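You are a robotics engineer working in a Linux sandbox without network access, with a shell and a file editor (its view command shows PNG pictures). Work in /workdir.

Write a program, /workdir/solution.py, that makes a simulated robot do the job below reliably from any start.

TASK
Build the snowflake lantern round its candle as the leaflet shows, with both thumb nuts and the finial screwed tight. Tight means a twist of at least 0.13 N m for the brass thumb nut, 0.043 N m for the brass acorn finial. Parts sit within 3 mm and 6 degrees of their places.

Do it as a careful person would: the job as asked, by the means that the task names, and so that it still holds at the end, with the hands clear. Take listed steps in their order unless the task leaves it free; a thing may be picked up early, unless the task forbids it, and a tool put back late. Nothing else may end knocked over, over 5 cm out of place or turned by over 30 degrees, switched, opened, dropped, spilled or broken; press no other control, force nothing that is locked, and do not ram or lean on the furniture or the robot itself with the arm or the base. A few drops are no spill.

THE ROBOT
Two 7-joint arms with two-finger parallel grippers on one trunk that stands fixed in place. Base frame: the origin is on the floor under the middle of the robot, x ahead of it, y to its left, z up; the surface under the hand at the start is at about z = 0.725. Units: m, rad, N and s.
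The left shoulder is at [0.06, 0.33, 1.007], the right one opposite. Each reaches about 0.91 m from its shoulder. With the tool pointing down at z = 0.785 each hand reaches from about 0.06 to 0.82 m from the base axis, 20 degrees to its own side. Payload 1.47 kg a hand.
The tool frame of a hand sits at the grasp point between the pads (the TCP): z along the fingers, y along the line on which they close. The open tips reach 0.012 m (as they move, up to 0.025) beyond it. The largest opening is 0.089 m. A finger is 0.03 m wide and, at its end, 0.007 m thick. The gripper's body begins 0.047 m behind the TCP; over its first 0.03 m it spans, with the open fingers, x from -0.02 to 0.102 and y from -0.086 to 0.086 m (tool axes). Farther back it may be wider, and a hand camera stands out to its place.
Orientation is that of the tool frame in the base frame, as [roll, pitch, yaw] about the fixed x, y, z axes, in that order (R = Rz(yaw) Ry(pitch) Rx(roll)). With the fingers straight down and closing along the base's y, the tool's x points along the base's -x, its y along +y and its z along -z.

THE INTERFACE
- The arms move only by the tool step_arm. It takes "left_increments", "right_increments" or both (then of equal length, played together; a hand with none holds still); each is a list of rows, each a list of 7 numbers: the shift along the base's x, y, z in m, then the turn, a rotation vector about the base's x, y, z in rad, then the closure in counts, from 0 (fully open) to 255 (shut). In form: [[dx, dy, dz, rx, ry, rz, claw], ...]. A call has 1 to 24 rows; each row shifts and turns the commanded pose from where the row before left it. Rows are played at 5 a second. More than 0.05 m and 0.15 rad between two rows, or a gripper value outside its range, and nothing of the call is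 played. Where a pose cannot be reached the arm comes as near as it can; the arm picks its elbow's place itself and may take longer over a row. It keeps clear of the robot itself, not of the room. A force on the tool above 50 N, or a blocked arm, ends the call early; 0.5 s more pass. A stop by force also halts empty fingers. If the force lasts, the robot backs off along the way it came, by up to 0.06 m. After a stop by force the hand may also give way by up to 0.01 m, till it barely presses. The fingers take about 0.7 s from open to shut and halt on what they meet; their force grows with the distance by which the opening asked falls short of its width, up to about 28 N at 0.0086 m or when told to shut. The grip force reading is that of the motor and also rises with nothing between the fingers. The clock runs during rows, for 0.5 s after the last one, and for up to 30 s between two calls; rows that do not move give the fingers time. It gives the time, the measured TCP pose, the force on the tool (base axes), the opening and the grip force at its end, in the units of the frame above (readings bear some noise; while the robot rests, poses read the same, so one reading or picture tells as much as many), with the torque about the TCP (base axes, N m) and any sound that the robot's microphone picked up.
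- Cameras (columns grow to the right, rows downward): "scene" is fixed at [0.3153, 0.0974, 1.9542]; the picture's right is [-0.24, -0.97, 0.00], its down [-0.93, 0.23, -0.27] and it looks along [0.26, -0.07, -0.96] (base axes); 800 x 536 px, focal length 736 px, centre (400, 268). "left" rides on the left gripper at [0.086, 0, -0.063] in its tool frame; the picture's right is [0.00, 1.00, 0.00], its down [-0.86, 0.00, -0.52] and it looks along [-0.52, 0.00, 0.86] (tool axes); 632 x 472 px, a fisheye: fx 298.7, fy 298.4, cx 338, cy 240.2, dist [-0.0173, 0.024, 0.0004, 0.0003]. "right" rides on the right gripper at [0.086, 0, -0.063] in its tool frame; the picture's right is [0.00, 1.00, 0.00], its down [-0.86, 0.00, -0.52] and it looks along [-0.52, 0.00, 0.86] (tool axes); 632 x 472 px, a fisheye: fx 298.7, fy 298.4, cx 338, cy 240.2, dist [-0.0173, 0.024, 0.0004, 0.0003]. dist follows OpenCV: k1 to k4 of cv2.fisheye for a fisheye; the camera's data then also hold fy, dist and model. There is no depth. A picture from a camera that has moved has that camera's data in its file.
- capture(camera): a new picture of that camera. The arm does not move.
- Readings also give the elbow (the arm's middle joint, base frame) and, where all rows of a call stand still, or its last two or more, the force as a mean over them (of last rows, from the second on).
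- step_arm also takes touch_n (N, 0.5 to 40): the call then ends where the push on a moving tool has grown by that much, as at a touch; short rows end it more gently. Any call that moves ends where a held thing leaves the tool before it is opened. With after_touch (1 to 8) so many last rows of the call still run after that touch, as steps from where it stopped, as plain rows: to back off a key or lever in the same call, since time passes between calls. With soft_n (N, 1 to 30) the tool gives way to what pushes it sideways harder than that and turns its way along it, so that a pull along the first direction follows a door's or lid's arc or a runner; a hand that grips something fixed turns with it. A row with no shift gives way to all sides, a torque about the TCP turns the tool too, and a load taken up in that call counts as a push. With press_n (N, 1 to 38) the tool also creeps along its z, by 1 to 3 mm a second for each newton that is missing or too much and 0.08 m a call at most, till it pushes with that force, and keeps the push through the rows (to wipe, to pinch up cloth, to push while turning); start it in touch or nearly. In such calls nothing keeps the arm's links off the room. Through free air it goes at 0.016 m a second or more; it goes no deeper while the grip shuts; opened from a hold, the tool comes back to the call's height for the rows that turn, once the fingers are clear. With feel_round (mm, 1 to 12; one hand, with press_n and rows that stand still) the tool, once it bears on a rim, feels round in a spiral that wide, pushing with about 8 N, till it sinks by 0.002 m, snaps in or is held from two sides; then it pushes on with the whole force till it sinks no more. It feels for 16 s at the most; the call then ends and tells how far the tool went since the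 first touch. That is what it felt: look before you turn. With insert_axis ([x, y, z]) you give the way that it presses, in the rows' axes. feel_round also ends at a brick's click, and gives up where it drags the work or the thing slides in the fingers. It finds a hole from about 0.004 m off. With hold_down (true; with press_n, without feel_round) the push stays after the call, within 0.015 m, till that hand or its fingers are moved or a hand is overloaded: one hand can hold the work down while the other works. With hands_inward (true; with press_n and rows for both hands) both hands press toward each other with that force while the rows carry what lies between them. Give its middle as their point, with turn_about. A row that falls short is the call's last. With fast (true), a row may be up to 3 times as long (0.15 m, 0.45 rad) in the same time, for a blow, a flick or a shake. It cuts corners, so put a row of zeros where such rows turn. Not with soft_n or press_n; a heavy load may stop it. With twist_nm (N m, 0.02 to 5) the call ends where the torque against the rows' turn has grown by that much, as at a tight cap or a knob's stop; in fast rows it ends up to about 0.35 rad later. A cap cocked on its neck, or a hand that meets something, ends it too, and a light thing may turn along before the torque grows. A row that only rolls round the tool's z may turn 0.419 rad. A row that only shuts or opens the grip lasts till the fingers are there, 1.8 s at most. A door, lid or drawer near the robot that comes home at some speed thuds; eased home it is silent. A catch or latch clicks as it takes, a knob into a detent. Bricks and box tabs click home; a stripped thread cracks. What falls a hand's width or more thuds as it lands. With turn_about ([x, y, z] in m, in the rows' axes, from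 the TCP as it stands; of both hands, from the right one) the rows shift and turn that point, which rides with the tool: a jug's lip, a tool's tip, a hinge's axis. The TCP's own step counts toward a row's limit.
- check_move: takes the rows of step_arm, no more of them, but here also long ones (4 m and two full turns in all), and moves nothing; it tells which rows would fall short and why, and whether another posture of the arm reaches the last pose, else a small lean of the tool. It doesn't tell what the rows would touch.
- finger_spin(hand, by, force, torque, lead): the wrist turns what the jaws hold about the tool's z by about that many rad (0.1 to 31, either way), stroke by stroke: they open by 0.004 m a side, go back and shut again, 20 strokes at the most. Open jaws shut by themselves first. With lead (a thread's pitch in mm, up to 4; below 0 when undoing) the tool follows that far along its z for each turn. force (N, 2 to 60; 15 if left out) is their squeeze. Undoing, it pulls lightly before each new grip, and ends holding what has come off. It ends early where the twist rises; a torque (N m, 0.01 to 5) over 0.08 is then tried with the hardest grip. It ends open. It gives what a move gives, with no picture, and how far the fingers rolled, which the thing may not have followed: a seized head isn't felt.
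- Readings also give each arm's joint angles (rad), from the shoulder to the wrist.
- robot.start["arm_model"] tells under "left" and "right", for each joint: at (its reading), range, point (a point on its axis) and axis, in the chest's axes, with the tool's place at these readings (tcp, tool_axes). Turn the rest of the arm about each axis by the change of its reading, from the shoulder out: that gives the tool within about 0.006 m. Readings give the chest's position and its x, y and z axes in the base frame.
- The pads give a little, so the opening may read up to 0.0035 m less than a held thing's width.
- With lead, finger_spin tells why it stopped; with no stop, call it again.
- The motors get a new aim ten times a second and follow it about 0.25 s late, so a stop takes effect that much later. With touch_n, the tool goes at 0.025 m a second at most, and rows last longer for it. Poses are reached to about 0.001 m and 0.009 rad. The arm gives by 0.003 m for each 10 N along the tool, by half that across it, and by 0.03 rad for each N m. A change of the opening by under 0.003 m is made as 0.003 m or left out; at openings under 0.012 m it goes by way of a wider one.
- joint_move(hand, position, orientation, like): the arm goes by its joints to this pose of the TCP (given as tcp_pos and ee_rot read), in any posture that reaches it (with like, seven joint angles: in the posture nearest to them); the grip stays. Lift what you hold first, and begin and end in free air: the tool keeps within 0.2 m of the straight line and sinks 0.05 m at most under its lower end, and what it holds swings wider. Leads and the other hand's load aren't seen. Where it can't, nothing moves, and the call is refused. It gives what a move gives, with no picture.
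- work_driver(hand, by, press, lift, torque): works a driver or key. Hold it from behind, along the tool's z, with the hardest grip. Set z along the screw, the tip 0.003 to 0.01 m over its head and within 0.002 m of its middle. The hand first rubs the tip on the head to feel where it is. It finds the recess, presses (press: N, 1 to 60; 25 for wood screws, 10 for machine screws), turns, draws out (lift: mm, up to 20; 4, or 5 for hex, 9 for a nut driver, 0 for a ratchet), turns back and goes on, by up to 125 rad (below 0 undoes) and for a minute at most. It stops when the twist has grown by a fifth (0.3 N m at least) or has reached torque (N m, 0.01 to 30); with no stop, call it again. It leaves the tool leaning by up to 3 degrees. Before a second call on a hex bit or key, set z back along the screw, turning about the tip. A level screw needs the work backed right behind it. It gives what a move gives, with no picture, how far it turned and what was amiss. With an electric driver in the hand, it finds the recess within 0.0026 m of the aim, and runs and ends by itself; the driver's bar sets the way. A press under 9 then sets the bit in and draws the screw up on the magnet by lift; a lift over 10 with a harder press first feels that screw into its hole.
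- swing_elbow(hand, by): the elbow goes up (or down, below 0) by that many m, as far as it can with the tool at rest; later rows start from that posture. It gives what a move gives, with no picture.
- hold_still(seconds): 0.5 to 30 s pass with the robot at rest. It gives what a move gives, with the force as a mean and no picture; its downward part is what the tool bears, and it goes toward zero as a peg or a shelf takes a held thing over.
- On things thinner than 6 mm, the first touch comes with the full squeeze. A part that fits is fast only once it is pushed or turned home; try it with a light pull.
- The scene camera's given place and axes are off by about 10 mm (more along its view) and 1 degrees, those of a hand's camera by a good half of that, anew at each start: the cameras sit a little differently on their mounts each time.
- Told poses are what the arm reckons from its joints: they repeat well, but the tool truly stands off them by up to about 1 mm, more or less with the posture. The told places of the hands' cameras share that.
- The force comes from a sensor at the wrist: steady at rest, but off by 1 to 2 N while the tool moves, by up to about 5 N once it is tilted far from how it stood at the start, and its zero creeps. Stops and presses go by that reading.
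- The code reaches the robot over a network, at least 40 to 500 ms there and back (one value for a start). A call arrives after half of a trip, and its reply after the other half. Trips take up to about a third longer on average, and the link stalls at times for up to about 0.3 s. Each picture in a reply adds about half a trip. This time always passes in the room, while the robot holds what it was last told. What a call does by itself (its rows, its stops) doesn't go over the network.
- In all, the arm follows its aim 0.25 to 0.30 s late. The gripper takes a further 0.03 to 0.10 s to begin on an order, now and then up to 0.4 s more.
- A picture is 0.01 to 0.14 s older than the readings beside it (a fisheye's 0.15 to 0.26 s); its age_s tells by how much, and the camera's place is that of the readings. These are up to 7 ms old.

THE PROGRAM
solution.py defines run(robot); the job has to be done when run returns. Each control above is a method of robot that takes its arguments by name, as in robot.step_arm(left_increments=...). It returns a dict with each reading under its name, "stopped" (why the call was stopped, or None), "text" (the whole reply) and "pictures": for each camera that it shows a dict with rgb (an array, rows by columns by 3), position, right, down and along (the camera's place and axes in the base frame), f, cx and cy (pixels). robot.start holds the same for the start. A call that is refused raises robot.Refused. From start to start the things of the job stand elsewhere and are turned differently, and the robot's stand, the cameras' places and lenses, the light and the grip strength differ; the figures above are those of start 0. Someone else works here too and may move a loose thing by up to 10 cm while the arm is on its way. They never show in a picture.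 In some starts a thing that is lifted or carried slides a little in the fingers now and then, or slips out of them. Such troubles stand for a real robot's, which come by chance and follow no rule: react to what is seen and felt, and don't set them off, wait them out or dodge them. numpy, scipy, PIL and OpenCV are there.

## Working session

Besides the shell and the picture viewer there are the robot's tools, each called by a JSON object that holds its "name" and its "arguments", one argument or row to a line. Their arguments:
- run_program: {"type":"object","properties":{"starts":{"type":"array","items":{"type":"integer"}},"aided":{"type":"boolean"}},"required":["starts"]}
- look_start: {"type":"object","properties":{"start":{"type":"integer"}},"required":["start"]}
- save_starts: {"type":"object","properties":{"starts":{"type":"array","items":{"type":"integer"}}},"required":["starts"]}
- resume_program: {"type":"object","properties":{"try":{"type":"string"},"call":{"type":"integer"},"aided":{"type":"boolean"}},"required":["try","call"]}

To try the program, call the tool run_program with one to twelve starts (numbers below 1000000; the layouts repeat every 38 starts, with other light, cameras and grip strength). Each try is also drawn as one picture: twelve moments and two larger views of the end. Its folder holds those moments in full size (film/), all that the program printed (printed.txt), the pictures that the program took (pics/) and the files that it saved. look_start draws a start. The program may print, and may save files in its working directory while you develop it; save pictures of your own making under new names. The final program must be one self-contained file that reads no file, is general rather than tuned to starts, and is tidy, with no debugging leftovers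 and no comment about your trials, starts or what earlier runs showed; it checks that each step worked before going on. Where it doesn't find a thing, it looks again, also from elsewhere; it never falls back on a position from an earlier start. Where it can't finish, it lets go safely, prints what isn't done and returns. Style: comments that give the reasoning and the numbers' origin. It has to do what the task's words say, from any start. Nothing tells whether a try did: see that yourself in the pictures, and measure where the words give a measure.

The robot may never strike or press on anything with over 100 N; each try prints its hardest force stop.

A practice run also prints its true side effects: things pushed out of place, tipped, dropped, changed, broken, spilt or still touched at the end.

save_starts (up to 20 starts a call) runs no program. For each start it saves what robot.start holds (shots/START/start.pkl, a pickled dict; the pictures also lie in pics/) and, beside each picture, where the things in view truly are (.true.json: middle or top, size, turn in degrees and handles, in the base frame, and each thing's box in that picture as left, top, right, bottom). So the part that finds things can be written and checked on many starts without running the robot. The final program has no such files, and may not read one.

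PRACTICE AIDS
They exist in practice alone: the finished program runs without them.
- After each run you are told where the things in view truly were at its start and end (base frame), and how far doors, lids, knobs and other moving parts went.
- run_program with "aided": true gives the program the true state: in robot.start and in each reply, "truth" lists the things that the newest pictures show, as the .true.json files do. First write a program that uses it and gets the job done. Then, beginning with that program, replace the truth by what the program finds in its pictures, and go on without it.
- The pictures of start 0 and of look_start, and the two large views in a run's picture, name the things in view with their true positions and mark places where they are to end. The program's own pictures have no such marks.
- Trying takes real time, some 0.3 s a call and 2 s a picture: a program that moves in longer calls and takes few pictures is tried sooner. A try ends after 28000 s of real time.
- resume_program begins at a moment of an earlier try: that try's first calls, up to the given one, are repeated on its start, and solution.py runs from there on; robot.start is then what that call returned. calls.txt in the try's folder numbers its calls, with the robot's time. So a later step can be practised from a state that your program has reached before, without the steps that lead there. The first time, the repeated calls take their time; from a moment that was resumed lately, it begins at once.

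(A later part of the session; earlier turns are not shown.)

```bash
cd /workdir && cat src/65_grips.py
```

```text
# ---------------------------------------------------------------- choosing grips

ORDER = (CANDLE, PANE, RIM, NUT, ROOF, FINIAL)   # as on the leaflet
HOVER = 0.045   # the hand stands this far back from a grip while it looks
# With how much tilt a thing may be let go to stand, and to lie: well short of where it would fall the other way.
RIGHTS_ITSELF = {NUT: (.5, .3), ROOF: (.65, 0), CANDLE: (.1, 0), FINIAL: (.05, 0), RIM: (0, 0)}
# Choices of lean, roll, skew and aside (see grips).
PLAIN = ([0], [0], [0], [0])
LEANED = ([-.3, .3, -.55, .55, -.8, -.92], [0], [0], [0, -5 * MM, 5 * MM])
# A pane can't be stood anywhere else; where it is far off it is tipped by the 3 degrees that its slot allows.
FOR_PANES = ([0, -.2, .2, -.4, .4], [0, -.055, .055], [0], [0])


def by_effort(ways):
    return sorted((way for way in ways if way[0] < np.inf), key=lambda way: way[0])


def contrived(thing):
    """The choices for a thing that is far off or hemmed in. Only a round thing can be taken out of square, and a
    small one that lies even by its ends."""
    skews = [0] if thing.kind.turns else [0, -.17, .17]
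    if thing.lies:
        skews = [0] if thing.kind is CANDLE else np.arange(-4, 6) * np.pi / 10
    rolls = [0] if thing.kind is RIM else [0, -.17, .17]
    return [0, -.3, .3, -.55, .55, -.75, -.92], rolls, skews, [0, -8 * MM, 8 * MM]


def skewed(thing, T):
    """Whether the fingers take a lying thing out of square; their friction may then keep it so."""
    return thing.lies and abs(T[:3, 1] @ thing.T[:3, 2]) > .2


def width_for(thing, T):
    return np.ptp(thing.kind.shape.points @ thing.T[:3, :3].T @ T[:3, 1]) if skewed(thing, T) else thing.kind.width


def opening_for(thing, T):
    """Room to spare on either side; more for the candle, and for a pane, which leans in its slot."""
    return round(width_for(thing, T) + (0.026 if thing.kind in (CANDLE, PANE) else 0.018), 3)


def way_out(thing, T):
    """The shift by which the hand comes to a grip and leaves it. A pane has to go along its own plane."""
    return 0.038 * unit(UP - T[2, 1] * T[:3, 1]) if thing.kind is PANE else -HOVER * T[:3, 2]


def pinches(thing, arm):
    """Where the fingers can close on a thing, and along which line."""
    kind, quarters, middle = thing.kind, np.arange(4) * np.pi / 2, thing.kind.held_at * UP
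    if thing.lies:
        return [(apply(thing.T, middle), sign * unit(np.cross(thing.T[:3, 2], UP))) for sign in (1, -1)]
    if not kind.turns:
        out, point = thing.middle - arm.kin.shoulder, spot_of(kind, thing.T) + middle
        return [(point, heading(np.arctan2(out[1], out[0]) + k * np.pi / 6)) for k in range(12)]
    if kind is FRAME:
        ways = [(POST_AT * 2 ** .5 * heading(a + np.pi / 4), b) for a in quarters for b in quarters]
    elif kind is RIM:
        ways = [(BAR_AT * heading(a), a + b) for a in quarters for b in (0, np.pi)]
    else:
        ways = [(0, a + np.pi / 2) for a in quarters[::4 // kind.turns]]
    return [(apply(thing.T, point + middle), thing.T[:3, :3] @ heading(a)) for point, a in ways]


def grips(thing, arm, lean, roll, skew, aside):
    """Tool poses that hold a thing, each with how far the finger tips go past the point that they hold. lean turns
    them about the line on which the fingers close, so the pads stay flat on it; above 0 it lowers the camera. roll and
    skew turn that line out of level and out of square, which the thing follows when the pads close. aside is how far
    from the pads' middle they take it, toward the camera."""
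    kind = thing.kind
    depth = min(kind.depth, 5 * MM) if thing.lies and kind is not CANDLE else kind.depth
    for held, line in pinches(thing, arm):
        yaw = np.arctan2(line[1], line[0]) - np.pi / 2 + skew
        pivot = apply(thing.T, 11 * MM * UP) if kind is PANE else held   # a pane tips about its slot
        T = (pose(pivot, rotation((roll + np.arcsin(line[2])) * heading(yaw)))
             @ tool(held - pivot, yaw, lean_toward(heading(yaw), lean)))
        reach, half = finger_reach(width_for(thing, T)), opening_for(thing, T) / 2 + 7.3 * MM
        T = T @ pose((-aside, 0, depth - reach))
        corners = [(x, y, reach) for x in (-0.016, 0.016) for y in (-half, half)]
        if kind is ROOF:   # the fingers stay over its slope, which begins at 38 mm
            T = shifted(T, max(0, 39.5 * MM - apply(inv(thing.T) @ T, corners)[:, 2].min()) * thing.T[:3, 2])
        T = shifted(T, max(0, TABLE + 1.5 * MM - apply(T, corners)[:, 2].min()) * UP)
        # The line on which a lying thing touches the pads has to be well on them; an upright one's reaches higher.
        x, _, z = apply(inv(T), held)
        if kind is PANE or abs(x) < 13 * MM and reach - z > (2.5 * MM if thing.lies else -1.5 * MM):
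            yield T, reach - z


def gripped(thing, T):
    """A thing's pose in the frame of the tool that has closed on it at T: the pads centre it and turn it square."""
    kind, grasp = thing.kind, inv(T) @ thing.T
    if skewed(thing, T):
        return grasp
    point = kind.held_at * UP
    if kind in (RIM, FRAME):   # held by the bar or post next to the finger tips
        tips = apply(inv(grasp), 0.02 * UP)
        point = point + np.round(tips / POST_AT).clip(-1, 1) * [1, 1, 0] * (BAR_AT if kind is RIM else POST_AT)
    across = grasp[1, :3]   # the closing line in the thing's own frame
    square = np.round(across) if kind.turns else unit(across * [1, 1, 0])
    held = apply(grasp, point) * [1, 0, 1]
    R = grasp[:3, :3] @ turn_onto(square, across)
    return pose(held - R @ point, R)


def resting(kind, T):
    """How a thing comes to rest that is let go at T, just over the table."""
    spot = spot_of(kind, T)
    if kind.turns:
        return upright(*spot, yaw_of(T))
    if tilt_of(T) > 1:
        return upright(*spot, np.arctan2(T[1, 2], T[0, 2])) @ lying(kind)
    return upright(*spot) if T[2, 2] > 0 else turned_over(kind, upright(*spot))


def setting(thing, grasp, tip):
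    """(awkwardness, tool pose) to set a held thing down over the origin, or None. With tip it is turned a quarter
    toward upright. The table keeps the hand from leaning far, so it may have to be let go with some tilt left."""
    kind, ways, rests = thing.kind, [], [np.eye(3)]
    if thing.inverted and tip:
        rests = [rotation(sign * np.pi / 2 * grasp[1, :3]) for sign in (1, -1)]
    elif (thing.inverted or thing.lies) and not tip:
        rests = [turn_onto(thing.T[:3, 2], resting(kind, thing.T)[:3, 2]) @ thing.T[:3, :3]]
    hand = hand_skin(round(kind.width + 0.014, 3))
    for rest in rests:
        exact = pose(R=rest) @ inv(grasp)
        for tilt in np.arange(0, RIGHTS_ITSELF[kind][int(tilt_of(rest) > 1)] + .01, .05):
            T = exact @ nudge([0, 0, 0, 0, np.sign(exact[2, 0]) * -tilt, 0])
            foot, heights = apply(T @ grasp, kind.shape.points)[:, 2].min(), apply(T, hand)[:, 2]
            floor = min(foot, heights[hand[:, 2] > 0].min() - 1.5 * MM)
            if T[2, 2] < -.4 and heights[hand[:, 2] <= 0].min() - floor > 11 * MM and foot - floor < 7 * MM:
                middle = apply(T @ grasp, kind.height / 2 * UP)
                ways.append((tilt + (foot - floor) / (10 * MM), shifted(T, -middle * [1, 1, 0] - floor * UP)))
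    return next(((effort + tilt_of(T) ** 2, T) for effort, T in by_effort(ways)), None)


def tool_poses(kind, seat, grasp):
    """The tool's poses that bring a thing, held by grasp, to a seat: one for each way round that it fits."""
    if kind.turns:
        ways, first = 2 if kind is RIM else kind.turns, 0
    else:   # the hand with the candle only passes between the posts when it is square to them
        ways, first = 4 if kind is CANDLE else 8, yaw_of(seat) - yaw_and_lean(seat @ inv(grasp))[0]
    return [seat @ upright(0, 0, 0, first + 2 * np.pi * k / ways) @ inv(grasp) for k in range(ways)]


class Planner(Room):
    """Which arm takes a thing, and how. Parts go into the lantern with the fingers straight down; what can't be
    taken so, because it lies or is far off, is first put down at a better spot."""

    frame = None
    reserve = 0.   # of the arm's length, kept back while the job is only thought through

    def built(self, kind=None):
        return [thing for thing in self.things if thing.base is self.frame and kind in (None, thing.kind)]

    def next_part(self):
        """Of like parts the farthest that can go straight in goes first, since it has the least choice of seats."""
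        for kind in ORDER:
            loose = sorted((thing for thing in self.things if thing.kind is kind and thing.base is not self.frame),
                           key=lambda thing: -thing.middle[0])
            if loose:
                found = [thing for thing in loose if thing in self.others()]
                return next((thing for thing in found if self.direct(thing)), (found or loose)[0])
        return None

    def seats(self, kind):
        """The empty places for a kind of part, in the frame's own frame."""
        rim_top = POST_TOP + RIM.height
        places = {CANDLE: [pose(SEAT_FLOOR * UP)], RIM: [pose(POST_TOP * UP)],
                  PANE: [upright(0, 0, 0, k * np.pi / 2) @ pose((0, POST_AT, BASE_TOP)) for k in range(4)],
                  NUT: [pose((k * POST_AT, k * POST_AT, rim_top)) for k in (1, -1)],
                  ROOF: [pose((rim_top - ROOF_PLUG) * UP)], FINIAL: [pose((rim_top - ROOF_PLUG + ROOF.height) * UP)]}
        return [seat for seat in places[kind]
                if all(np.linalg.norm((thing.local - seat)[:2, 3]) > 0.02 for thing in self.built(kind))]

    def headroom(self, kind, seat):
        """From a seat up to where the part's foot is 12 mm over the studs."""
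        return 12 * MM + (ROOF_STUD - ROOF.height if kind is FINIAL else STUD_TOP + 2 * MM - seat[2, 3])

    def seatings(self, arm, thing, grasp, known=None):
        """(effort, tool pose, seat) for the ways in which an arm can put a thing in, the best first."""
        known, ways, kind = {} if known is None else known, [], thing.kind
        but = [thing, *self.built(), *[self.frame] * (kind is NUT)]   # the fingers come near these by design
        for seat in self.seats(kind):
            for T in tool_poses(kind, self.frame.T @ seat, grasp):
                key = (arm.side, *np.round(T[:3].ravel(), 3))
                if key not in known:
                    known[key] = self.effort(arm, T, self.headroom(kind, seat) * UP, kind.width, but, self.reserve)
                ways.append((known[key], T, seat))
        return by_effort(ways)

    def picks(self, thing, choices, more=lambda T: 0):
        """(effort, arm, tool pose) for the ways of taking a thing, the best first. more gives a grip's further
        effort. Grips like one that has failed rank lower, and after two failures they are left out."""
        ways = []
        for arm, (lean, roll, skew, aside) in product(self.arms, product(*choices)):
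            for T, depth in grips(thing, arm, lean, roll, skew, aside):
                failures = sum(np.linalg.norm(rotvec(inv(T) @ failed)) < .5 for failed in thing.failed_grips)
                effort = np.inf if failures > 1 else more(T)
                if effort < np.inf:
                    effort += self.effort(arm, T, way_out(thing, T), opening_for(thing, T), [thing])
                ways.append((effort + failures + 100 * (thing.kind.depth - depth)
                             + abs(lean) + 4 * abs(roll) + abs(skew) + 30 * abs(aside), arm, T))
        return by_effort(ways)

    def direct(self, thing):
        """The best (arm, tool pose) to take a thing and put it straight in, or None."""
        if thing.lies or thing.inverted or thing.askew:
            return None
        known = {}
        for choices in [PLAIN, FOR_PANES] if thing.kind is PANE else [PLAIN]:
            ways = [(effort + more, arm, T) for effort, arm, T in self.picks(thing, choices)
                    for more, _, _ in self.seatings(arm, thing, gripped(thing, T), known)[:1]]
            if ways:
                return by_effort(ways)[0][1:]
        return None

    def free_spots(self, thing, avoid=()):
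        """Places on the near part of the table with room round them; first those near the thing and in the reach of
        both arms. avoid holds further points to keep off."""
        spots = np.array([(x, y, TABLE) for x in np.arange(0.3 + thing.kind.radius, 0.66, 0.02)
                          for y in np.arange(-0.5, 0.51, 0.02)])
        room = self.gap(spots, [thing], 0.3)
        if len(avoid):
            room = np.minimum(room, np.linalg.norm(spots[:, None, :2] - avoid[:, :2], axis=2).min(1))
        room -= thing.kind.height / 2 if thing.lies else thing.kind.radius
        cost = (np.linalg.norm(spots[:, :2] - [0.42, 0], axis=1) + .6 * np.linalg.norm(spots - thing.middle, axis=1)
                - 3 * np.minimum(room, 0.12))
        chosen = []
        for k in np.argsort(cost):
            if room[k] > 0.04 and all(np.linalg.norm(spots[k] - spot) > 0.07 for spot in chosen):
                chosen.append(spots[k])
        return chosen[:25]

    def puttings(self, arm, thing, T, spot):
        """The tool's pose T over the origin, brought to a spot and turned every way; the best first."""
        poses = [upright(*spot, yaw) @ T for yaw in np.arange(12) * np.pi / 6]
        return [T for _, T in by_effort(
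            (self.effort(arm, T, -HOVER * T[:3, 2], thing.kind.width + 0.014, [thing]), T) for T in poses)]

    def relay(self, thing, choices, then=None, tip=False, avoid=()):
        """(arm, grip, pose of the tool at which to let go) that bring a thing to where then() finds a roomy grip.
        To tip a thing, the hand takes it leaned one way and sets it down leaned the other way."""
        def setting_for(T):
            return setting(thing, gripped(thing, T), tip) or (np.inf, None)

        def roomy(arm, T, *_):
            return self.effort(arm, T, 2 * way_out(thing, T), opening_for(thing, T), [thing], room=0.012) < np.inf

        ways = self.picks(thing, choices, lambda T: setting_for(T)[0])
        ways = by_effort(way for arm in self.arms for way in [way for way in ways if way[1] is arm][:2])
        was, ways = thing.T, [(arm, T, gripped(thing, T), setting_for(T)[1]) for _, arm, T in ways]
        try:
            for spot in self.free_spots(thing, avoid) if ways else []:
                for arm, T, grasp, low in ways:
                    for put in self.puttings(arm, thing, low, spot)[:4]:
                        thing.put(resting(thing.kind, put @ grasp))
                        if not then or (way := then()) and roomy(*way):
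                            return arm, T, put
        finally:
            thing.put(was)
        return None

    def plan(self, thing):
        """(arm, grip, where to put the thing down or None if it goes straight to its seat), or None."""
        def direct():
            return self.direct(thing)

        def tipped():   # an inverted nut is first laid on its side
            return self.relay(thing, LEANED, tipped if thing.inverted else direct, tip=True)

        way = direct()
        if way or thing.kind is PANE:
            return way and (*way, None)
        then = tipped if thing.lies or thing.inverted else direct
        way = then is tipped and tipped()
        if not way and thing.kind is NUT and thing.lies and thing.fell:   # either end may be its top
            thing.put(turned_over(NUT, thing.T))
            way = tipped()
        for choices in (PLAIN, LEANED, contrived(thing)):
            way = way or self.relay(thing, choices, then)
        return way

    def put_aside(self, thing, swept):
        return self.relay(thing, PLAIN, avoid=swept) or self.relay(thing, LEANED, avoid=swept)

    def rehearse(self, shift=np.zeros(3), blockers=(), swept=()):
        """Think the whole job through, with the blockers put aside and the frame shifted. True if it can be done."""
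        saved, self.reserve = [(thing, thing.T, thing.base) for thing in self.things], 6 * MM
        try:
            for thing in blockers:
                way = self.put_aside(thing, swept)
                if not way:
                    return False
                thing.put(resting(thing.kind, way[2] @ gripped(thing, way[1])))
            self.frame.put(shifted(self.frame.T, shift))
            while thing := self.next_part():
                if thing.kind is PANE:
                    ways = filter(None, [self.direct(thing)])
                elif (not thing.lost and self.frame.distance(thing.middle[None]) < 0.15
                      and not (self.picks(thing, PLAIN) or self.picks(thing, LEANED))):
                    return False   # the lantern hems it in
                else:   # it can be put down and taken anew, so any plain grip will do
                    thing.put(upright(*thing.T[:2, 3], TABLE))
                    ways = [(arm, T) for arm in self.arms for T, _ in grips(thing, arm, 0, 0, 0, 0)]
                seats = (seat for arm, T in ways for *_, seat in self.seatings(arm, thing, gripped(thing, T)))
                seat = next(seats, None)
                if seat is None:
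                    return False
                thing.put(self.frame.T @ seat, self.frame)
            return True
        finally:
            self.reserve = 0.
            for thing, T, base in sorted(saved, key=lambda entry: entry[2] is not None):
                thing.put(T, base)

    def plan_drag(self):
        """A short drag of the frame to where the job can be done, as (arm, grip, shift, small parts in its way,
        points of the ground that it sweeps). Within 0.58 m of a shoulder an arm serves all four sides."""
        frame, ways = self.frame, []
        panes = np.mean([thing.middle for thing in self.things if thing.kind is PANE], axis=0)
        shoulder = min((arm.kin.shoulder for arm in self.arms), key=lambda p: np.linalg.norm(p - panes))
        foot = apply(frame.T, FRAME.skin[FRAME.skin[:, 2] < 0.01])
        for shift in [length * heading(k * np.pi / 12) for length in np.arange(0.03, 0.34, 0.02) for k in range(24)]:
            goal, length = frame.T[:3, 3] + shift, np.linalg.norm(shift)
            if goal[0] > 0.38 and np.linalg.norm((goal - shoulder)[:2]) < 0.58:
                swept = np.concatenate([foot + t * shift for t in np.linspace(0, 1, 2 + int(length / 0.03))])
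                blockers = [thing for thing in self.others(frame, *self.built())
                            if thing.distance(swept).min() < min(0.03, thing.distance(foot).min() - 2 * MM)]
                if not any(thing.kind in (HOLDER, PANE, LEAFLET) for thing in blockers):
                    room = self.gap(foot + shift, [frame, *self.built(), *blockers]).min()
                    ways.append((length + 0.1 * len(blockers) - room, shift, blockers, swept))
        picks = self.picks(frame, PLAIN)
        for _, shift, blockers, swept in by_effort(ways)[:40]:
            for _, arm, T in picks:
                if max(self.effort(arm, shifted(T, t * shift), HOVER * UP, opening_for(frame, T), [frame, *blockers])
                       for t in (1, .5)) < np.inf:
                    if self.rehearse(shift, blockers, swept):
                        return arm, T, shift, blockers, swept
                    break
        return None
```

```bash
cd /workdir && cat src/70_watch.py src/80_job.py
```

```text
# ---------------------------------------------------------------- seeing what is where

TABLE_TOP = (0.2, 1.05, -0.65, 0.65)   # the area that is searched
PARTS = (('frame', FRAME), ('leaflet', LEAFLET), ('rim', RIM), ('holder', HOLDER), ('roof', ROOF),
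         ('candle', CANDLE), ('finial', FINIAL), ('nut', NUT), ('other nut', NUT))


class Watcher(Planner):
    def __init__(self, robot):
        super().__init__(robot)
        self.things = [Thing(name, kind, lying(kind) if kind is FINIAL else np.eye(4)) for name, kind in PARTS]
        self.frame, self.holder = (next(t for t in self.things if t.kind is kind) for kind in (FRAME, HOLDER))
        self.things += [Thing('pane', PANE, pose((0, y, SLOT_FLOOR)), self.holder) for y in SLOTS]
        self.viewpoints = cycle([(0, 0, 0), (-.1, .12, .7), (.05, -.08, -.5)])

    def hiders(self, thing):
        """The things that may hide a thing. Its own panes don't: they are clear."""
        return [other for other in self.others(thing) if not (other.base is thing and other.kind in (PANE, RIM))]

    def loose(self):
        """What stands or lies on the table by itself."""
        return [thing for thing in self.things
                if not thing.base and thing.kind is not PANE and all(thing is not arm.held for arm in self.arms)]

    def visit(self, arm, stations):
        """Pictures from those of the (pose, opening) stations that the arm can get to."""
        self.use(arm)
        views = []
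        for T, opening in stations:
            with suppress(Setback):
                arm.open(opening)
                self.travel(arm, self.raised(arm, T, T[2, 3]))
                views.append(arm.look())
        return views

    def overview(self):
        """Three pictures by each empty hand from over the leaflet's height. They overlap, so that whatever one hides
        another shows; from time to time the viewpoints differ."""
        views, (x, y, turn) = [], next(self.viewpoints)
        for arm in sorted(self.arms, key=lambda arm: abs(arm.at[1, 3])):   # the one that is in the way begins
            side = np.sign(arm.kin.shoulder[1])
            own = [] if arm.held else self.visit(arm, [
                (tool((px + x, side * (py + y), 1.08), side * (yaw + turn)), opening)
                for px, py, yaw, opening in ((.5, .42, -1.57, .089), (.54, .1, -1.57, .06), (.54, .02, 1.57, .089))])
            if own and arm.mount is MOUNT:
                arm.balance = white_balance(own)
                calibrate(arm, own)
            views += own
        return views

    def enter(self, thing, views, area):
        """Find a thing in some pictures and note its pose. True if it was found."""
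        others = self.hiders(thing)
        T = find(thing, views, others, area)
        if T is None:
            return False
        thing.put(nearest_turn(thing.kind, T, thing.T))
        thing.lost, masks = False, [view.clear(others, thing) for view in views]
        if thing.kind is RIM or thing.kind is FRAME and not self.built(PANE):
            thing.put(turn_to_marks(thing.kind, views, masks, thing.T))
        return True

    def inspect(self, thing):
        """Find a thing anew in pictures from close by and from three sides. True if it was found."""
        arm = min(self.arms, key=lambda arm: np.linalg.norm(arm.kin.shoulder - thing.middle))
        p = thing.middle + 0.06 * unit(arm.kin.shoulder - thing.middle) + 0.17 * UP
        views = self.visit(arm, [(self.facing(arm, p, turn), 0.089) for turn in (1.2, 3.1, 5.1)])
        return bool(views) and self.enter(thing, views, around(thing.middle)) and self.track(views, thing)

    def survey(self):
        """Find all loose things afresh, the big ones first so that they are not taken for small ones."""
        views, wanted = [], self.loose()
        for _ in range(3):
            views += self.overview()
            for thing in wanted:   # so that none of the brass parts hides another from a place that it has left
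                thing.lost |= thing.kind.colour == 'brass'
            wanted = [thing for thing in wanted if not self.enter(thing, views, TABLE_TOP)]
            for thing in wanted:
                thing.lost = True
            if not wanted:
                return

    def learn_cameras(self):
        """Each hand looks at the frame from four sides, with its fingers at four openings."""
        for arm in sorted(self.arms, key=lambda arm: abs(arm.at[1, 3])):
            poses = [self.facing(arm, self.frame.T[:3, 3] * [1, 1, 0] + 0.99 * UP, turn) for turn in (.6, 2.2, 3.9, 5.5)]
            views = self.visit(arm, [(shifted(T, -0.03 * T[:3, 0]), opening)
                                     for T, opening in zip(poses, (.02, .089, .05, .089))])
            seen = [(view, self.frame.middle) for view in views if self.track([view], self.frame)]
            views = [view for view, middle in seen if np.linalg.norm(middle - self.frame.middle) < 8 * MM]
            if views:
                calibrate(arm, views, self.frame, self.hiders(self.frame))

    def track(self, views, thing):
        """Bring the pose of a loose thing up to date from some pictures. True if they show it."""
        kind, masks = thing.kind, [view.clear(self.hiders(thing), thing) for view in views]
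        if thing.askew:
            score, T = judged(kind, views, masks, *fit_freely(kind, views, masks, thing.T, spread=(4 * MM, .04)))
        elif kind.turns:
            score, T = judged(kind, views, masks, *fit_on_table(kind, views, masks, thing.T, (14, 8, 4, 2, 2)))
        else:
            score, T = identify(kind, views, masks, spot_of(kind, thing.T), None if thing.fell else thing.lies)
        if score < .5:
            return self.enter(thing, views, around(thing.middle))
        thing.put(turn_to_marks(kind, views, masks, T) if kind is RIM else nearest_turn(kind, T, thing.T))
        return True

    def notice(self, view, *but):
        """Look for the things that are in plain view no longer where they were, so as not to run into them."""
        for thing in self.loose():
            if thing not in but and thing.kind is not LEAFLET and not thing.lost:
                clear = view.clear(self.hiders(thing), thing)
                shape = view.silhouette(thing.kind.shape, thing.T) > 0
                if (np.count_nonzero(clear & shape) > max(60, .7 * np.count_nonzero(shape))
                        and lookup(clear, view.project(thing.middle))
                        and likeness(thing.kind, [view], [clear], thing.T) < .15):
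                    self.enter(thing, [view], around(thing.middle))

    def see(self, arm, thing, view=None):
        """Look at a thing on the table. Gives how far it is from where it was thought to be."""
        view, before, lay = view or arm.look(), apply(thing.T, thing.kind.skin), thing.lies
        if not self.track([view], thing):
            thing.lost = True
            raise Setback(f'the {thing.name} is not where it was')
        self.notice(view, thing)
        return np.linalg.norm(apply(thing.T, thing.kind.skin) - before, axis=1).max() + (thing.lies != lay)

    def see_in_hand(self, arm, view):
        """The pads keep a thing centred and square, but it may swing between them and slide down."""
        thing = arm.held
        if thing.kind is PANE:   # edge on, it is all but invisible
            return
        masks, fits = [view.clear(self.hiders(thing), thing)], []
        for slide in (0, 6 * MM, 12 * MM):
            T = shifted(thing.T, -slide * UP)
            about = arm.at @ pose(apply(inv(arm.at) @ T, thing.kind.held_at * UP) * [1, 0, 1])
            T, share = fit(thing.kind.shape, thing.kind.colour, [view], masks, T,
                           [2 * MM, .5 * MM, 6 * MM, .01, .03, .01], (16, 10, 5, 3, 2), about)
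            fits.append((share - 2 * slide, T))
        share, T = max(fits, key=lambda found: found[0])
        if share > .4:
            arm.hold(thing, T)
# ---------------------------------------------------------------- the job

# Twists to screw to: 1.5 and 2.5 times what counts as tight, since the wrist's reading scatters by 0.02 N m;
# and what is enough where the pads slip before that.
TWIST = {NUT: (0.2, 0.16), FINIAL: (0.11, 0.085)}
# Where a part that misses its seat comes to rest, over that seat, and by how much it may miss, in mm.
LEDGE = {CANDLE: (7, 1.5), PANE: (150, 1), RIM: (24, 1.2), ROOF: (8.1, 1.4)}
SEATED = 2.5 * MM   # a part that stands less high than this over its seat is in it
PATIENCE = 12       # setbacks with one part before the job is given up


class Job(Watcher):
    prepared = False
    screwing = None   # the arm, the part and the tool's pose at the top of its thread, while it is not yet tight

    def take(self, arm, thing, grip):
        """Take a thing by a planned grip. False if a look shows that the plan no longer fits."""
        target, hold = thing.base or thing, inv(thing.T) @ grip   # a pane is found by its holder
        out, failed, askew = way_out(thing, grip), thing.failed_grips, thing.askew
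        thing.failed_grips = failed + [grip]   # so it stays if a setback ends this call
        self.use(arm)
        arm.open(opening_for(thing, grip))
        first = self.raised(arm, shifted(grip, out), grip[2, 3] + out[2] + 0.03)   # the thing may have been moved
        self.travel(arm, first if self.effort(arm, first, 0 * UP, arm.opening, [thing]) < np.inf else shifted(grip, out))
        for near in (False, True):
            if near:
                self.mind_arm(arm, thing.T @ hold)
                arm.move(shifted(thing.T @ hold, out), 20 * MM)
            if self.see(arm, target) > 0.015:
                thing.failed_grips = failed
                return False
        grip = thing.T @ hold
        arm.settle(shifted(grip, out))
        if not arm.move(grip, 5 * MM, touch_n=4) and np.linalg.norm((arm.at - grip)[:3, 3]) > 2.5 * MM:
            target.lost = True
            raise Setback(f'the fingers met something on their way to the {thing.name}')
        arm.close()
        least = min(thing.kind.width, thing.kind.height) if skewed(thing, grip) else thing.kind.width
        spare = min(4 * MM, least / 2)
        if not least - spare < arm.opening < width_for(thing, grip) + spare:
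            target.lost = True
            raise Setback(f'the fingers did not close on the {thing.name} as they should')
        arm.hold(thing, arm.at @ gripped(thing, arm.at))
        thing.failed_grips, thing.fell = [], False
        if thing.kind is not FRAME:
            arm.shift(out, 10 * MM)
            if askew:
                self.back_away(arm)
        return True

    def let_go(self, arm, out):
        arm.open(arm.opening + 0.014)
        arm.shift(out, 20 * MM)

    def put_down(self, arm, put):
        """Set the held thing on the table, with the tool as in put."""
        thing, out = arm.held, -HOVER * put[:3, 2]
        self.travel(arm, shifted(put, out))
        view = arm.look()
        self.see_in_hand(arm, view)
        self.notice(view)
        T = put @ arm.grasp
        if self.gap(apply(T, thing.kind.skin), [thing]).min() < 0.01:
            raise Setback(f'the spot for the {thing.name} is no longer free')
        self.mind_arm(arm, put)
        over = np.r_[apply(T, thing.kind.shape.points), apply(put, hand_skin(thing.kind.width))][:, 2].min() - TABLE
        if arm.move(shifted(put, (7 * MM - over) * UP), 5 * MM, touch_n=4):
            arm.lower(0.016)
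        if not arm.stopped or apply(thing.T, thing.kind.shape.points)[:, 2].min() > TABLE + 0.012:
            raise Setback(f'the {thing.name} did not come to rest on the table')
        arm.open(arm.opening + 0.014)
        thing.put(resting(thing.kind, thing.T))
        arm.shift(out, 20 * MM)

    def drag_frame(self):
        """Where the job can't be done as things stand, draw the frame nearer by one of its posts."""
        for _ in range(8):
            way = None if self.rehearse() else self.plan_drag()
            if not way:
                return
            arm, grip, shift, blockers, swept = way
            if blockers:
                arm, grip, put = self.put_aside(blockers[0], swept)
                if self.take(arm, blockers[0], grip):
                    self.put_down(arm, put)
            elif self.take(arm, self.frame, grip):
                arm.shift(2 * MM * UP)   # this takes most of its weight off the table
                if not arm.shift(shift, 5 * MM, touch_n=12):
                    raise Setback('the frame caught on something')
                arm.lower(5 * MM)
                self.let_go(arm, 0.08 * UP)
                self.frame.put(upright(*self.frame.T[:2, 3], TABLE, yaw_of(self.frame.T)))

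    def fetch(self, thing):
        """Gives the arm that holds a thing so that it can go to its seat."""
        for _ in range(8):
            if thing not in self.others():
                raise Setback(f'the {thing.name} has not been found')
            way = self.plan(thing) or self.inspect(thing.base or thing) and self.plan(thing)
            if not way:
                (thing.base or thing).lost, thing.failed_grips = True, []
                raise Setback(f'no way to bring the {thing.name} to its place')
            arm, grip, put = way
            if self.take(arm, thing, grip):
                if put is None:
                    return arm
                self.put_down(arm, put)
        raise Setback(f'the {thing.name} could not be taken')

    def bring(self, arm):
        """Carry the held part over a seat, till a look shows the lantern where it was thought to be. Gives the seat."""
        thing = arm.held
        self.use(arm)
        for _ in range(4):
            ways = self.seatings(arm, thing, arm.grasp)
            if not ways:
                break
            _, T, seat = ways[0]
            T = shifted(T, self.headroom(thing.kind, seat) * UP)
            if thing.kind is RIM:   # it would hide the frame, so that is looked at from a step aside
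                self.travel(arm, self.raised(arm, shifted(T, 0.13 * unit((T @ arm.grasp - T)[:3, 3] * [1, 1, 0])), 0.98))
            else:
                self.travel(arm, T)
            view = arm.look()
            self.see_in_hand(arm, view)
            if self.see(arm, self.frame, view) < 8 * MM:
                if thing.kind is RIM:
                    self.travel(arm, T)
                    self.see_in_hand(arm, arm.look())
                return seat
        raise Setback(f'the {thing.name} could not be brought over its seat')

    def hover(self, arm, place, height):
        """Hold the part's foot exactly over a pose. False if it meets something on the way."""
        T = max(tool_poses(arm.held.kind, place, arm.grasp), key=lambda T: np.trace(T[:3, :3] @ arm.at[:3, :3].T))
        if not arm.held.kind.turns and tilt_of(T) < .035:   # less tilt than 2 degrees is not seen for sure
            T = tool(T[:3, 3], yaw_and_lean(T)[0])
            T = shifted(T, (place - T @ arm.grasp)[:3, 3])
        T = shifted(T, height * UP)
        if np.linalg.norm((T - arm.at)[:3, 3]) > 3 * MM and not arm.move(T, 5 * MM, touch_n=4):
            return False
        arm.settle(T, arm.grasp[:3, 3])
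        return True

    def feel_top(self, arm, thing, place):
        """Let go of a part and touch it with shut fingers. Gives how much higher its top is than it should be."""
        def excess():
            tips = apply(arm.at, [(x, 0, finger_reach(0.)) for x in (-0.014, 0.014)])
            return tips[:, 2].min() - place[2, 3] - thing.kind.height

        self.let_go(arm, (0.02 - excess()) * UP)
        arm.close()
        arm.lower(excess() + 4 * MM)
        found = excess()
        arm.shift(0.015 * UP, 10 * MM)
        return found

    def set_in(self, arm, place, ledge, step):
        """Lower the candle, a pane, the rim or the roof into its place. Only a part that has found its recess, grooves,
        studs or window gets down to the seat's height; one that lands higher is tried a little to the side."""
        thing, clear = arm.held, ledge + 5 * MM
        offsets = [r * step * heading(2 * np.pi * k / n) for r, n in ((0, 2), (1, 6), (2, 10)) for k in range(n)]
        if thing.kind is PANE:   # the grooves are wide; it is the pane's length that only just fits
            offsets = [np.array([k * sign * step, 0, 0]) for k in range(7) for sign in (1, -1)][1:]
        for offset in offsets:
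            if self.hover(arm, place @ pose(offset), clear):
                # Slowly past the ledge (for a pane the studs' tops, then the posts'), faster on, slowly at the end.
                if not arm.lower(clear - ledge + (29 if thing.kind is PANE else 4) * MM):
                    way = (thing.T - place)[2, 3] - 4 * MM
                    if way < 4 * MM or not arm.lower(way, 4 * MM, 8):
                        arm.lower(9 * MM)
            height = (thing.T - place)[2, 3]
            if abs(height) < SEATED:
                return
            if thing.kind is PANE and height < min(0.025, ledge / 2):   # it may be down, having slid in the fingers
                hold = inv(shifted(place, height * UP)) @ arm.at
                height = self.feel_top(arm, thing, place)
                if height < SEATED:
                    return
                arm.open(opening_for(thing, arm.at))
                arm.move(shifted(place, height * UP) @ hold, 5 * MM, touch_n=4)
                arm.close()
                arm.hold(thing, shifted(place, height * UP))
            clear = max(clear, height + 4 * MM)
            arm.shift((clear - height) * UP, 5 * MM)
            self.see_in_hand(arm, arm.look())
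        raise Setback(f'the {thing.name} does not go into its seat')

    def set_on_stud(self, arm, seat):
        """A nut or the finial has found its stud when it has dropped to the start of the thread. A nut that is upside
        down takes no hold there and slides on to the rim."""
        def height():
            return (thing.T - self.frame.T @ seat)[2, 3]

        thing, slid = arm.held, 0
        for _ in range(5):
            if self.hover(arm, self.frame.T @ seat, 15 * MM):   # the studs stand 11 or 12 mm over the seats
                touched = arm.lower(15 * MM)
                if height() > THREAD + SEATED:
                    arm.rest(5, press_n=5, feel_round=3)
                if touched and abs(height() - THREAD) < SEATED:
                    return
                slid += height() < SEATED
            arm.shift((24 * MM - height()) * UP, 5 * MM)
            if thing.kind is NUT and slid == 2:
                arm.hold(thing, turned_over(NUT, thing.T))
                raise Setback(f'the {thing.name} is upside down')
            view = arm.look()
            self.see_in_hand(arm, view)
            self.see(arm, self.frame, view)
        raise Setback(f'the {thing.name} does not find its stud')

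    def screw(self):
        """Turn a part down its thread of six turns (38 rad) at 1 mm each, till the twist has risen. It is gripped
        anew, since the wrist has to turn about the stud itself."""
        arm, thing, top = self.screwing
        arm.open(thing.kind.width + 8 * MM)
        if np.linalg.norm((arm.at - top)[:3, 3]) > 0.015:   # a setback has come between
            self.use(arm)
            self.travel(arm, shifted(top, 0.04 * UP))
            arm.settle(shifted(top, 0.04 * UP))
        for _ in range(8):
            sunk, slipping = min(thing.rolled / (2 * np.pi) * MM, THREAD), thing.rolled > 43
            arm.settle(tool(top[:3, 3] - sunk * UP, yaw_and_lean(arm.at)[0]))
            went, tight = arm.spin(by=8 if slipping else min(31, 45 - thing.rolled), lead=.1 if slipping else 1.,
                                   torque=TWIST[thing.kind][slipping])
            thing.rolled += went
            early = tight and thing.rolled < 33 and went < 1.5   # it is fast sooner than it should be
            if tight and thing.rolled >= 33 or early and self.feel_top(arm, thing, thing.T) < SEATED:
                self.screwing = None
                return arm.shift(0.05 * UP, 20 * MM)
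            if early:
                break
        raise Failure(f'the {thing.name} is on its stud, but does not screw down tight')

    def build_in(self, thing):
        arm = next((arm for arm in self.arms if arm.held is thing), None) or self.fetch(thing)
        seat = self.bring(arm)
        if thing.kind in TWIST:
            self.set_on_stud(arm, seat)
            # To screw it, the finger tips go down the part to 3.5 mm over its foot.
            height = (self.frame.T @ seat)[2, 3] + THREAD + 3.5 * MM + finger_reach(thing.kind.width)
            self.screwing = arm, thing, tool([*apply(thing.T, 4 * MM * UP)[:2], height], yaw_and_lean(arm.at)[0])
        else:
            self.set_in(arm, self.frame.T @ seat, *np.array(LEDGE[thing.kind]) * MM)
        if arm.held:
            arm.open(arm.opening + (8 * MM if self.screwing else 0.014))
        thing.put(self.frame.T @ seat, self.frame)
        if thing.kind is RIM:
            self.frame.kind = CAGE
        if self.screwing:
            self.screw()
        else:
            arm.shift((0.1 if thing.kind is CANDLE else 0.05) * UP, 20 * MM)

    def put_back(self, arm):
        """Empty the hand: a pane goes into a free slot of the holder, anything else to a free spot."""
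        thing, kind = arm.held, arm.held.kind
        if kind is PANE:
            slots = [self.holder.T @ pose((0, y, SLOT_FLOOR)) for y in SLOTS
                     if all(abs(pane.local[1, 3] - y) > 0.01 for pane in self.things if pane.base is self.holder)]
            ledge = HOLDER.height - SLOT_FLOOR
            for _, T, slot in by_effort((self.effort(arm, T, 2 * ledge * UP, kind.width, [thing]), T, slot)
                                        for slot in slots for T in tool_poses(kind, slot, arm.grasp)):
                self.travel(arm, shifted(T, 2 * ledge * UP))
                self.set_in(arm, slot, ledge, 1 * MM)
                self.let_go(arm, HOVER * UP)
                return thing.put(slot, self.holder)
        else:
            way = setting(thing, arm.grasp, True) or setting(thing, arm.grasp, False)
            for spot in self.free_spots(thing) if way else []:
                for put in self.puttings(arm, thing, way[1], spot):
                    return self.put_down(arm, put)
        raise Setback(f'there is no place to put the {thing.name} down')

    def recover(self, for_good=False):
        """After a setback: draw the hands back, and put down what they hold so that it can be taken anew.
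        A pane is kept, since its slot is harder to hit than its seat."""
        for arm in self.arms:
            if arm.held is self.frame:
                arm.lower(5 * MM)
                arm.held, self.frame.lost = None, True
            if not arm.held and arm.claw == 255:
                arm.open(arm.opening + 0.014)
            self.back_away(arm)
            if arm.held and (for_good or arm.held.kind is not PANE):
                self.use(arm)
                self.put_back(arm)

    def work(self):
        if any(thing.lost for thing in self.loose()):
            self.survey()
        if self.frame.lost:
            raise Setback('the frame has not been found')
        if not self.prepared:
            self.drag_frame()
            self.learn_cameras()
            self.prepared = True
        if self.screwing:
            self.screw()
        while thing := self.arms[0].held or self.arms[1].held or self.next_part():
            self.build_in(thing)

    def run(self):
        troubles, setbacks = (Setback, self.arms[0].robot.Refused), Counter()
        while setbacks[len(self.built())] < PATIENCE:
            try:
                self.recover()
                self.work()
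                break
            except troubles as trouble:
                print('Setback:', trouble)
                setbacks[len(self.built())] += 1
            except Failure as trouble:
                print('Not done:', trouble)
                break
        for _ in range(3):
            with suppress(*troubles):
                self.recover(for_good=True)
                for arm in self.arms:
                    self.park(arm)
                break
        left = [thing.name for kind in ORDER for thing in self.things if thing.kind is kind and thing not in self.built()]
        if self.screwing:
            print('Not screwed tight:', self.screwing[1].name)
        print('Not built in: ' + ', '.join(left) if left else 'All parts are in.')


def run(robot):
    Job(robot).run()
```

```bash
cd /workdir && ls; ls dev; ls runs 2>/dev/null | tail -30; cat dev/trace.py; cat dev/resume.py; cat dev/s_drop.py; cat dev/sum.py
```

```text
dev
pics
runs
shots
solution.py
src
start0
view
armshots.py
ba1.pkl
ba1.py
ba2.pkl
ba2.py
ba3.pkl
ba3.py
ba4.py
balls.txt
base.py
build.py
hook.py
lg.sh
m2.py
mc.sh
mock.py
mock0.py
mont.py
mounts.pkl
mounts2.pkl
mv.py
off.py
res.txt
resume.py
s_drop.py
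s_flip.py
sh.py
sh.sh
src_027
sum.py
survey.py
t1.py
t10.py
t11.py
t12.py
t13.py
t14.py
t15.py
t16.py
t17.py
t18.py
t19.py
t2.py
t20.py
t21.py
t22.py
t23.py
t24.py
t3.py
t30.py
t31.py
t32.py
t33.py
t34.py
t4.py
t5.py
t6.py
t7.py
t8.py
t9.py
top.py
tr.py
trace.py
vis.py
vis0.py
027_start1
027_start12
027_start13
027_start14
027_start15
027_start16
027_start17
027_start18
027_start19
027_start20
027_start3
027_start8
028_start15
029_start15
030_start15
031_start15
032_start21
032_start22
032_start23
032_start24
032_start25
032_start26
032_start27
032_start28
032_start29
032_start30
032_start31
032_start32
033_start27
034_start25


# ======== DEV TRACE
import pickle, traceback, time, builtins
LOG=open('log.txt','w',buffering=1); NOW=[0.,0]; DEPTH=[0]; TRUTH=[None]; NLOOK=[0]
def log(*a): builtins.print(f'{NOW[0]:6.1f} c{NOW[1]:<4d}'+' '*DEPTH[0],*a,file=LOG)
def print(*a): log('PRINT',*a)
def fmt(x):
    if isinstance(x,Thing): return x.name
    if isinstance(x,Arm): return x.side
    if isinstance(x,np.ndarray):
        if x.shape==(4,4): return '<%.4f %.4f %.4f y%.1f t%.1f>'%(*x[:3,3],np.degrees(yaw_of(x)),np.degrees(tilt_of(x)))
        return str(np.round(x,4)) if x.size<8 else 'arr'
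    if isinstance(x,(float,np.floating)): return '%.4f'%x
    if isinstance(x,(tuple,list)): return '('+','.join(map(fmt,x))+')' if len(x)<7 else f'[{len(x)}]'
    if isinstance(x,(View,Kind)): return '_'
    return str(x)[:60]
def traced(cls,name,after=None,before=True):
    f=getattr(cls,name)
    def g(self,*a,**k):
        if before: log(name,*map(fmt,a),*[f'{x}={fmt(v)}' for x,v in k.items()])
        DEPTH[0]+=1; t=time.process_time()
        try: r=f(self,*a,**k)
        finally: DEPTH[0]-=1
        t=time.process_time()-t
        if after: log('=',name,fmt(r),after(self,*a,**k),'cpu %.0f'%t if t>3 else '')
        return r
    setattr(cls,name,g)
def true_of(thing):
    if not TRUTH[0]: return ''
    key={'other nut':'nut','frame':'lantern','holder':'holder'}.get(thing.name,thing.name)
    best=None
    for t in TRUTH[0]:
        p=t.get('centre')
        if p is None: continue
        d=np.linalg.norm((np.array(p)-thing.middle)[:2])
        if thing.name.split()[-1] in t['name'] and (best is None or d<best[0]): best=(d,t,p)
    if best is None: return 'notruth'
    d,t,p=best
    return ' ttilt %s '%t.get('tilt')+'err '+str(np.round((thing.middle-p)*1e3,1).tolist())+' yaw %.1f'%(np.degrees(wrap(yaw_of(thing.T)-np.radians(t.get('yaw',0)),np.pi/2)))
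def _look(self):
    r=self.robot.capture(camera=self.side); pic=r['pictures'][self.side]; TRUTH[0]=r.get('truth')
    s=dict(tag=str(NOW[1]),h=self.side,pic={k:(cv2.imencode('.png',v)[1] if k=='rgb' else v) for k,v in pic.items()},at=self.at.copy(),op=self.opening,joints=self.joints.copy(),truth=r.get('truth'),mount=self.mount.copy(),balance=self.balance.copy(),
           things=[(t.name,t.T.copy(),t.base and t.base.name,t.lost,t is self.held) for t in JOB[0].things])
    with open('shots.pkl','ab') as f: pickle.dump(s,f)
    log('look',NLOOK[0],self.side,fmt(self.at)); NLOOK[0]+=1
    return View(pic,self)
Arm.look=_look
JOB=[None]
class Spy:
    def __init__(s,r): s.r=r; s.start=r.start; s.Refused=r.Refused
    def __getattr__(s,n):
        f=getattr(s.r,n)
        def g(**k):
            NOW[1]+=1
            r=f(**k)
            if 'time_s' in r: NOW[0]=r['time_s']
            if n=='finger_spin': log('SPIN',k,{x:v for x,v in r.items() if not x.startswith(('left','right','chest','text','pic','truth'))},r[k['hand']+'_tcp_pos'],r[k['hand']+'_wrist_torque'])
            elif n=='check_move':
                if any('fall short' in x for x in r): log('CHECK',r['text'][:300].replace('\n',' | '))
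            elif n=='step_arm' and (r['stopped'] or 'feel_round' in k or 'sound' in str(r.keys())):
                h='left' if 'left_increments' in k else 'right'
                log('STOP',str(r['stopped'])[8:70],r[h+'_tcp_pos'],r[h+'_ft_force'],r[h+'_wrist_torque'],{x:v for x,v in r.items() if not x.startswith(('left','right','chest','text','pic','truth','stopped','time'))})
            elif n=='joint_move': log('JUMP',k['like'],'->',r[k['hand']+'_joint angles'],r['stopped'],r[k['hand']+'_tcp_pos'],k['position'])
            elif n not in('step_arm','capture'): log(n,k)
            return r
        return g
for n in 'survey inspect learn_cameras drag_frame build_in put_down let_go set_in set_on_stud screw park recover put_back give_up'.split():
    if hasattr(Job,n): traced(Job,n)
traced(Job,'take',lambda s,arm,t,g:'op %.4f'%arm.opening)
traced(Job,'feel_top',lambda *a:'')
traced(Job,'bring',lambda s,arm:'')
traced(Job,'hover',lambda s,arm,*a:fmt(arm.at),False)
traced(Job,'see',lambda s,arm,t,*a:t.name+' '+fmt(t.T)+true_of(t),False)
traced(Job,'enter',lambda s,t,*a:t.name+' '+fmt(t.T)+true_of(t),False)
traced(Job,'see_in_hand',lambda s,arm,v:'grasp '+str(np.round(arm.grasp[:3,3]*1e3,1).tolist())+' tilt %.1f '%np.degrees(tilt_of(arm.held.T))+true_of(arm.held),False)
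traced(Arm,'lower',lambda a,*x,**k:fmt(x)+fmt(a.at)+str(a.force)+(' foot %.4f'%a.held.T[2,3] if a.held else ''),False)
_run=run
_init=Job.__init__
def init(self,robot): JOB[0]=self; _init(self,robot)
Job.__init__=init
def run(robot):
    try: _run(Spy(robot)); log('END')
    except Exception: log(traceback.format_exc()); builtins.print('CRASH',traceback.format_exc()[-300:])

# ======== DEV RESUME: dev/res.txt holds: run, look index, names to mark built, names to mark fallen
def restore(robot):
    cfg=eval(open('/workdir/dev/res.txt').read()); S=[]
    f=open(f"/workdir/runs/{cfg['run']}/shots.pkl",'rb')
    while True:
        try: S.append(pickle.load(f))
        except EOFError: break
    S=[s for s in S if int(s['tag'])<=cfg['call']]
    spy=Spy(robot); spy.start={**pickle.load(open('/workdir/shots/0/start.pkl','rb')),**robot.start}
    J=Job(spy); named=lambda n:next(t for t in J.things if t.name==n)
    for t,(n,T,b,lost,held) in zip(J.things,S[-1]['things']): t.put(T); t.lost=lost
    for t,(n,T,b,lost,held) in zip(J.things,S[-1]['things']):
        if b: t.put(T,named(b))
    for n in cfg.get('built',[]):
        t=next(t for t,s in zip(J.things,S[-1]['things']) if t.name==n and (s[4] or n!='pane')); t.put(min((J.frame.T@s for s in J.seats(t.kind)),key=lambda P:np.linalg.norm((P-t.T)[:2,3])),J.frame); t.lost=False
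    for n in cfg.get('fell',[]): named(n).lost=named(n).fell=True
    if J.built(RIM): J.frame.kind=CAGE
    for a in J.arms:
        s=[s for s in S if s['h']==a.side][-1]; a.mount=s['mount']; a.balance=s['balance']
    J.prepared=True; J.named=named; NOW[1]=cfg['call']
    return J,cfg
class Stop(Exception): pass
def run(robot):
    try:
        J,cfg=restore(robot)
        if cfg.get('until'):
            bi=J.build_in
            def build_in(t):
                if t.name==cfg['until']: raise Stop
                bi(t)
            J.build_in=build_in
        if cfg.get('script'): exec(open('/workdir/dev/'+cfg['script']).read(),globals(),dict(J=J,cfg=cfg))
        else: J.run()
        log('END')
    except Stop: log('END')
    except Exception: log(traceback.format_exc()); builtins.print('CRASH',traceback.format_exc()[-300:])
def stage(J=J,cfg=cfg):
    todo=list(cfg['drops']); bring=J.bring
    def drop(arm):
        t=arm.held
        if t.name==cfg['what'] and todo:
            name,dx,dy,h=todo.pop(0); p=J.named(name).middle
            T=shifted(arm.at,np.array([p[0]+dx,p[1]+dy,TABLE+h])-t.T[:3,3])
            ways=by_effort((J.effort(arm,P,0*UP,arm.opening,[t]),P) for P in [upright(p[0]+dx,p[1]+dy,TABLE+h,y)@inv(arm.grasp) for y in np.arange(12)*.52])
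            log('STAGE',name,dx,dy,len(ways))
            if not ways: return drop(arm)
            J.travel(arm,ways[0][1]); arm.open(arm.opening+.03); arm.rest(5); t.lost=t.fell=True
            arm.look(); log('TRUTH',[(x['name'][:9],x['centre'],x['tilt'],x['yaw']) for x in TRUTH[0] or [] if cfg['what'].split()[-1] in x['name']])
            raise Setback('staged')
        return bring(arm)
    J.bring=drop
    J.run()
stage()
import sys,glob,re
for d in sorted(glob.glob(f'/workdir/runs/{sys.argv[1]}_start*'),key=lambda d:int(d.split('start')[1])):
    L=open(d+'/log.txt').read().split('\n'); out=[]; cur=''; hov=0
    for l in L:
        c=l[7:12].strip(); m=re.search(r'build_in (.*)',l)
        if m: cur=m[1]; hov=0
        if '= hover' in l:
            hov+=1
            if hov==2: out.append(f'{c} retry-{cur}')
        if 'PRINT' in l and 'All parts' not in l: out.append(c+' '+l.split('PRINT')[1].replace('Setback: ','').replace('the ','').strip()[:60])
        if '= feel_top' in l: out.append(c+' top '+l.split()[4])
        if 'JUMP' in l: out.append('J')
        if 'CHECK' in l: out.append('K')
        if 'take False' in l: out.append(c+' replan-'+cur)
        if 'Traceback' in l: out.append('CRASH '+' '.join(L[-5:])[-200:])
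        if re.search(r'take \w+ frame',l): out.append('drag')
    print(d.split('/')[-1],'OK' if any('All parts' in l for l in L) else 'FAIL',L[-2][:6],'; '.join(out)[:700])
```

```bash
cd /workdir && for d in runs/02[0-7]_* runs/032_*; do [ -f $d/log.txt ] && grep -H -B3 "slipped out" $d/log.txt | grep -E "slipped|take True|bring |look|hover|put_down" | cut -c1-150; done | head -150
```

```text
runs/025_start0/log.txt- 456.1 c229   = take True op 0.0308 
runs/025_start0/log.txt- 456.1 c229   bring right
runs/025_start0/log.txt: 459.1 c231  PRINT Setback: the rim slipped out of the fingers
runs/025_start0/log.txt- 538.9 c270     look 38 right <0.7131 -0.3045 0.7968 y112.7 t0.2>
runs/025_start0/log.txt: 549.8 c276  PRINT Setback: the rim slipped out of the fingers
runs/025_start0/log.txt- 636.8 c319   = take True op 0.0308 
runs/025_start0/log.txt- 636.8 c319   bring right
runs/025_start0/log.txt: 640.6 c321  PRINT Setback: the rim slipped out of the fingers
runs/025_start10/log.txt- 153.0 c91    = take True op 0.0500 
runs/025_start10/log.txt- 153.0 c91    bring right
runs/025_start10/log.txt: 154.7 c93   PRINT Setback: the candle slipped out of the fingers
runs/025_start10/log.txt-1142.2 c461   bring right
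runs/025_start10/log.txt:1145.2 c464  PRINT Setback: the roof slipped out of the fingers
runs/025_start4/log.txt- 677.0 c329   = take True op 0.0205 
runs/025_start4/log.txt- 677.0 c329   put_down right <0.4304 -0.0200 0.7534 y-77.9 t0.0>
runs/025_start4/log.txt: 680.9 c331  PRINT Setback: the nut slipped out of the fingers
runs/027_start1/log.txt- 400.4 c240   bring right
runs/027_start1/log.txt: 402.4 c242  PRINT Setback: the rim slipped out of the fingers
runs/027_start13/log.txt- 429.9 c257     look 37 right <0.7039 -0.0756 0.7992 y81.2 t0.1>
runs/027_start13/log.txt: 441.8 c266  PRINT Setback: the other nut slipped out of the fingers
runs/027_start13/log.txt- 693.4 c332     look 48 right <0.7408 -0.0618 0.7955 y-96.7 t31.6>
runs/027_start13/log.txt: 705.7 c341  PRINT Setback: the other nut slipped out of the fingers
runs/027_start14/log.txt- 434.3 c262     look 35 right <0.6136 -0.2905 0.7971 y114.6 t0.4>
runs/027_start14/log.txt: 443.1 c268  PRINT Setback: the rim slipped out of the fingers
runs/027_start15/log.txt- 486.8 c299     look 41 right <0.7050 -0.2491 0.7985 y-143.4 t0.2>
runs/027_start15/log.txt: 498.8 c308  PRINT Setback: the nut slipped out of the fingers
runs/027_start17/log.txt- 434.7 c262   bring right
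runs/027_start17/log.txt: 439.2 c264  PRINT Setback: the rim slipped out of the fingers
runs/027_start17/log.txt- 533.5 c330     look 45 left <0.4008 -0.2473 0.7961 y0.1 t0.1>
runs/027_start17/log.txt: 545.2 c339  PRINT Setback: the rim slipped out of the fingers
runs/027_start19/log.txt: 833.0 c434  PRINT Setback: the other nut slipped out of the fingers
runs/032_start23/log.txt- 713.1 c316     look 40 right <0.7096 -0.0763 0.7992 y81.4 t0.1>
runs/032_start23/log.txt: 721.9 c321  PRINT Setback: the nut slipped out of the fingers
runs/032_start23/log.txt: 906.7 c417  PRINT Setback: the nut slipped out of the fingers
runs/032_start30/log.txt- 140.6 c77    bring right
runs/032_start30/log.txt: 142.6 c79   PRINT Setback: the candle slipped out of the fingers
runs/032_start30/log.txt-1007.1 c417     look 57 left <0.6833 0.1919 0.8349 y-51.0 t0.2>
runs/032_start30/log.txt:1021.0 c426  PRINT Setback: the roof slipped out of the fingers
runs/032_start32/log.txt- 406.1 c237   bring right
runs/032_start32/log.txt: 408.6 c239  PRINT Setback: the rim slipped out of the fingers
```

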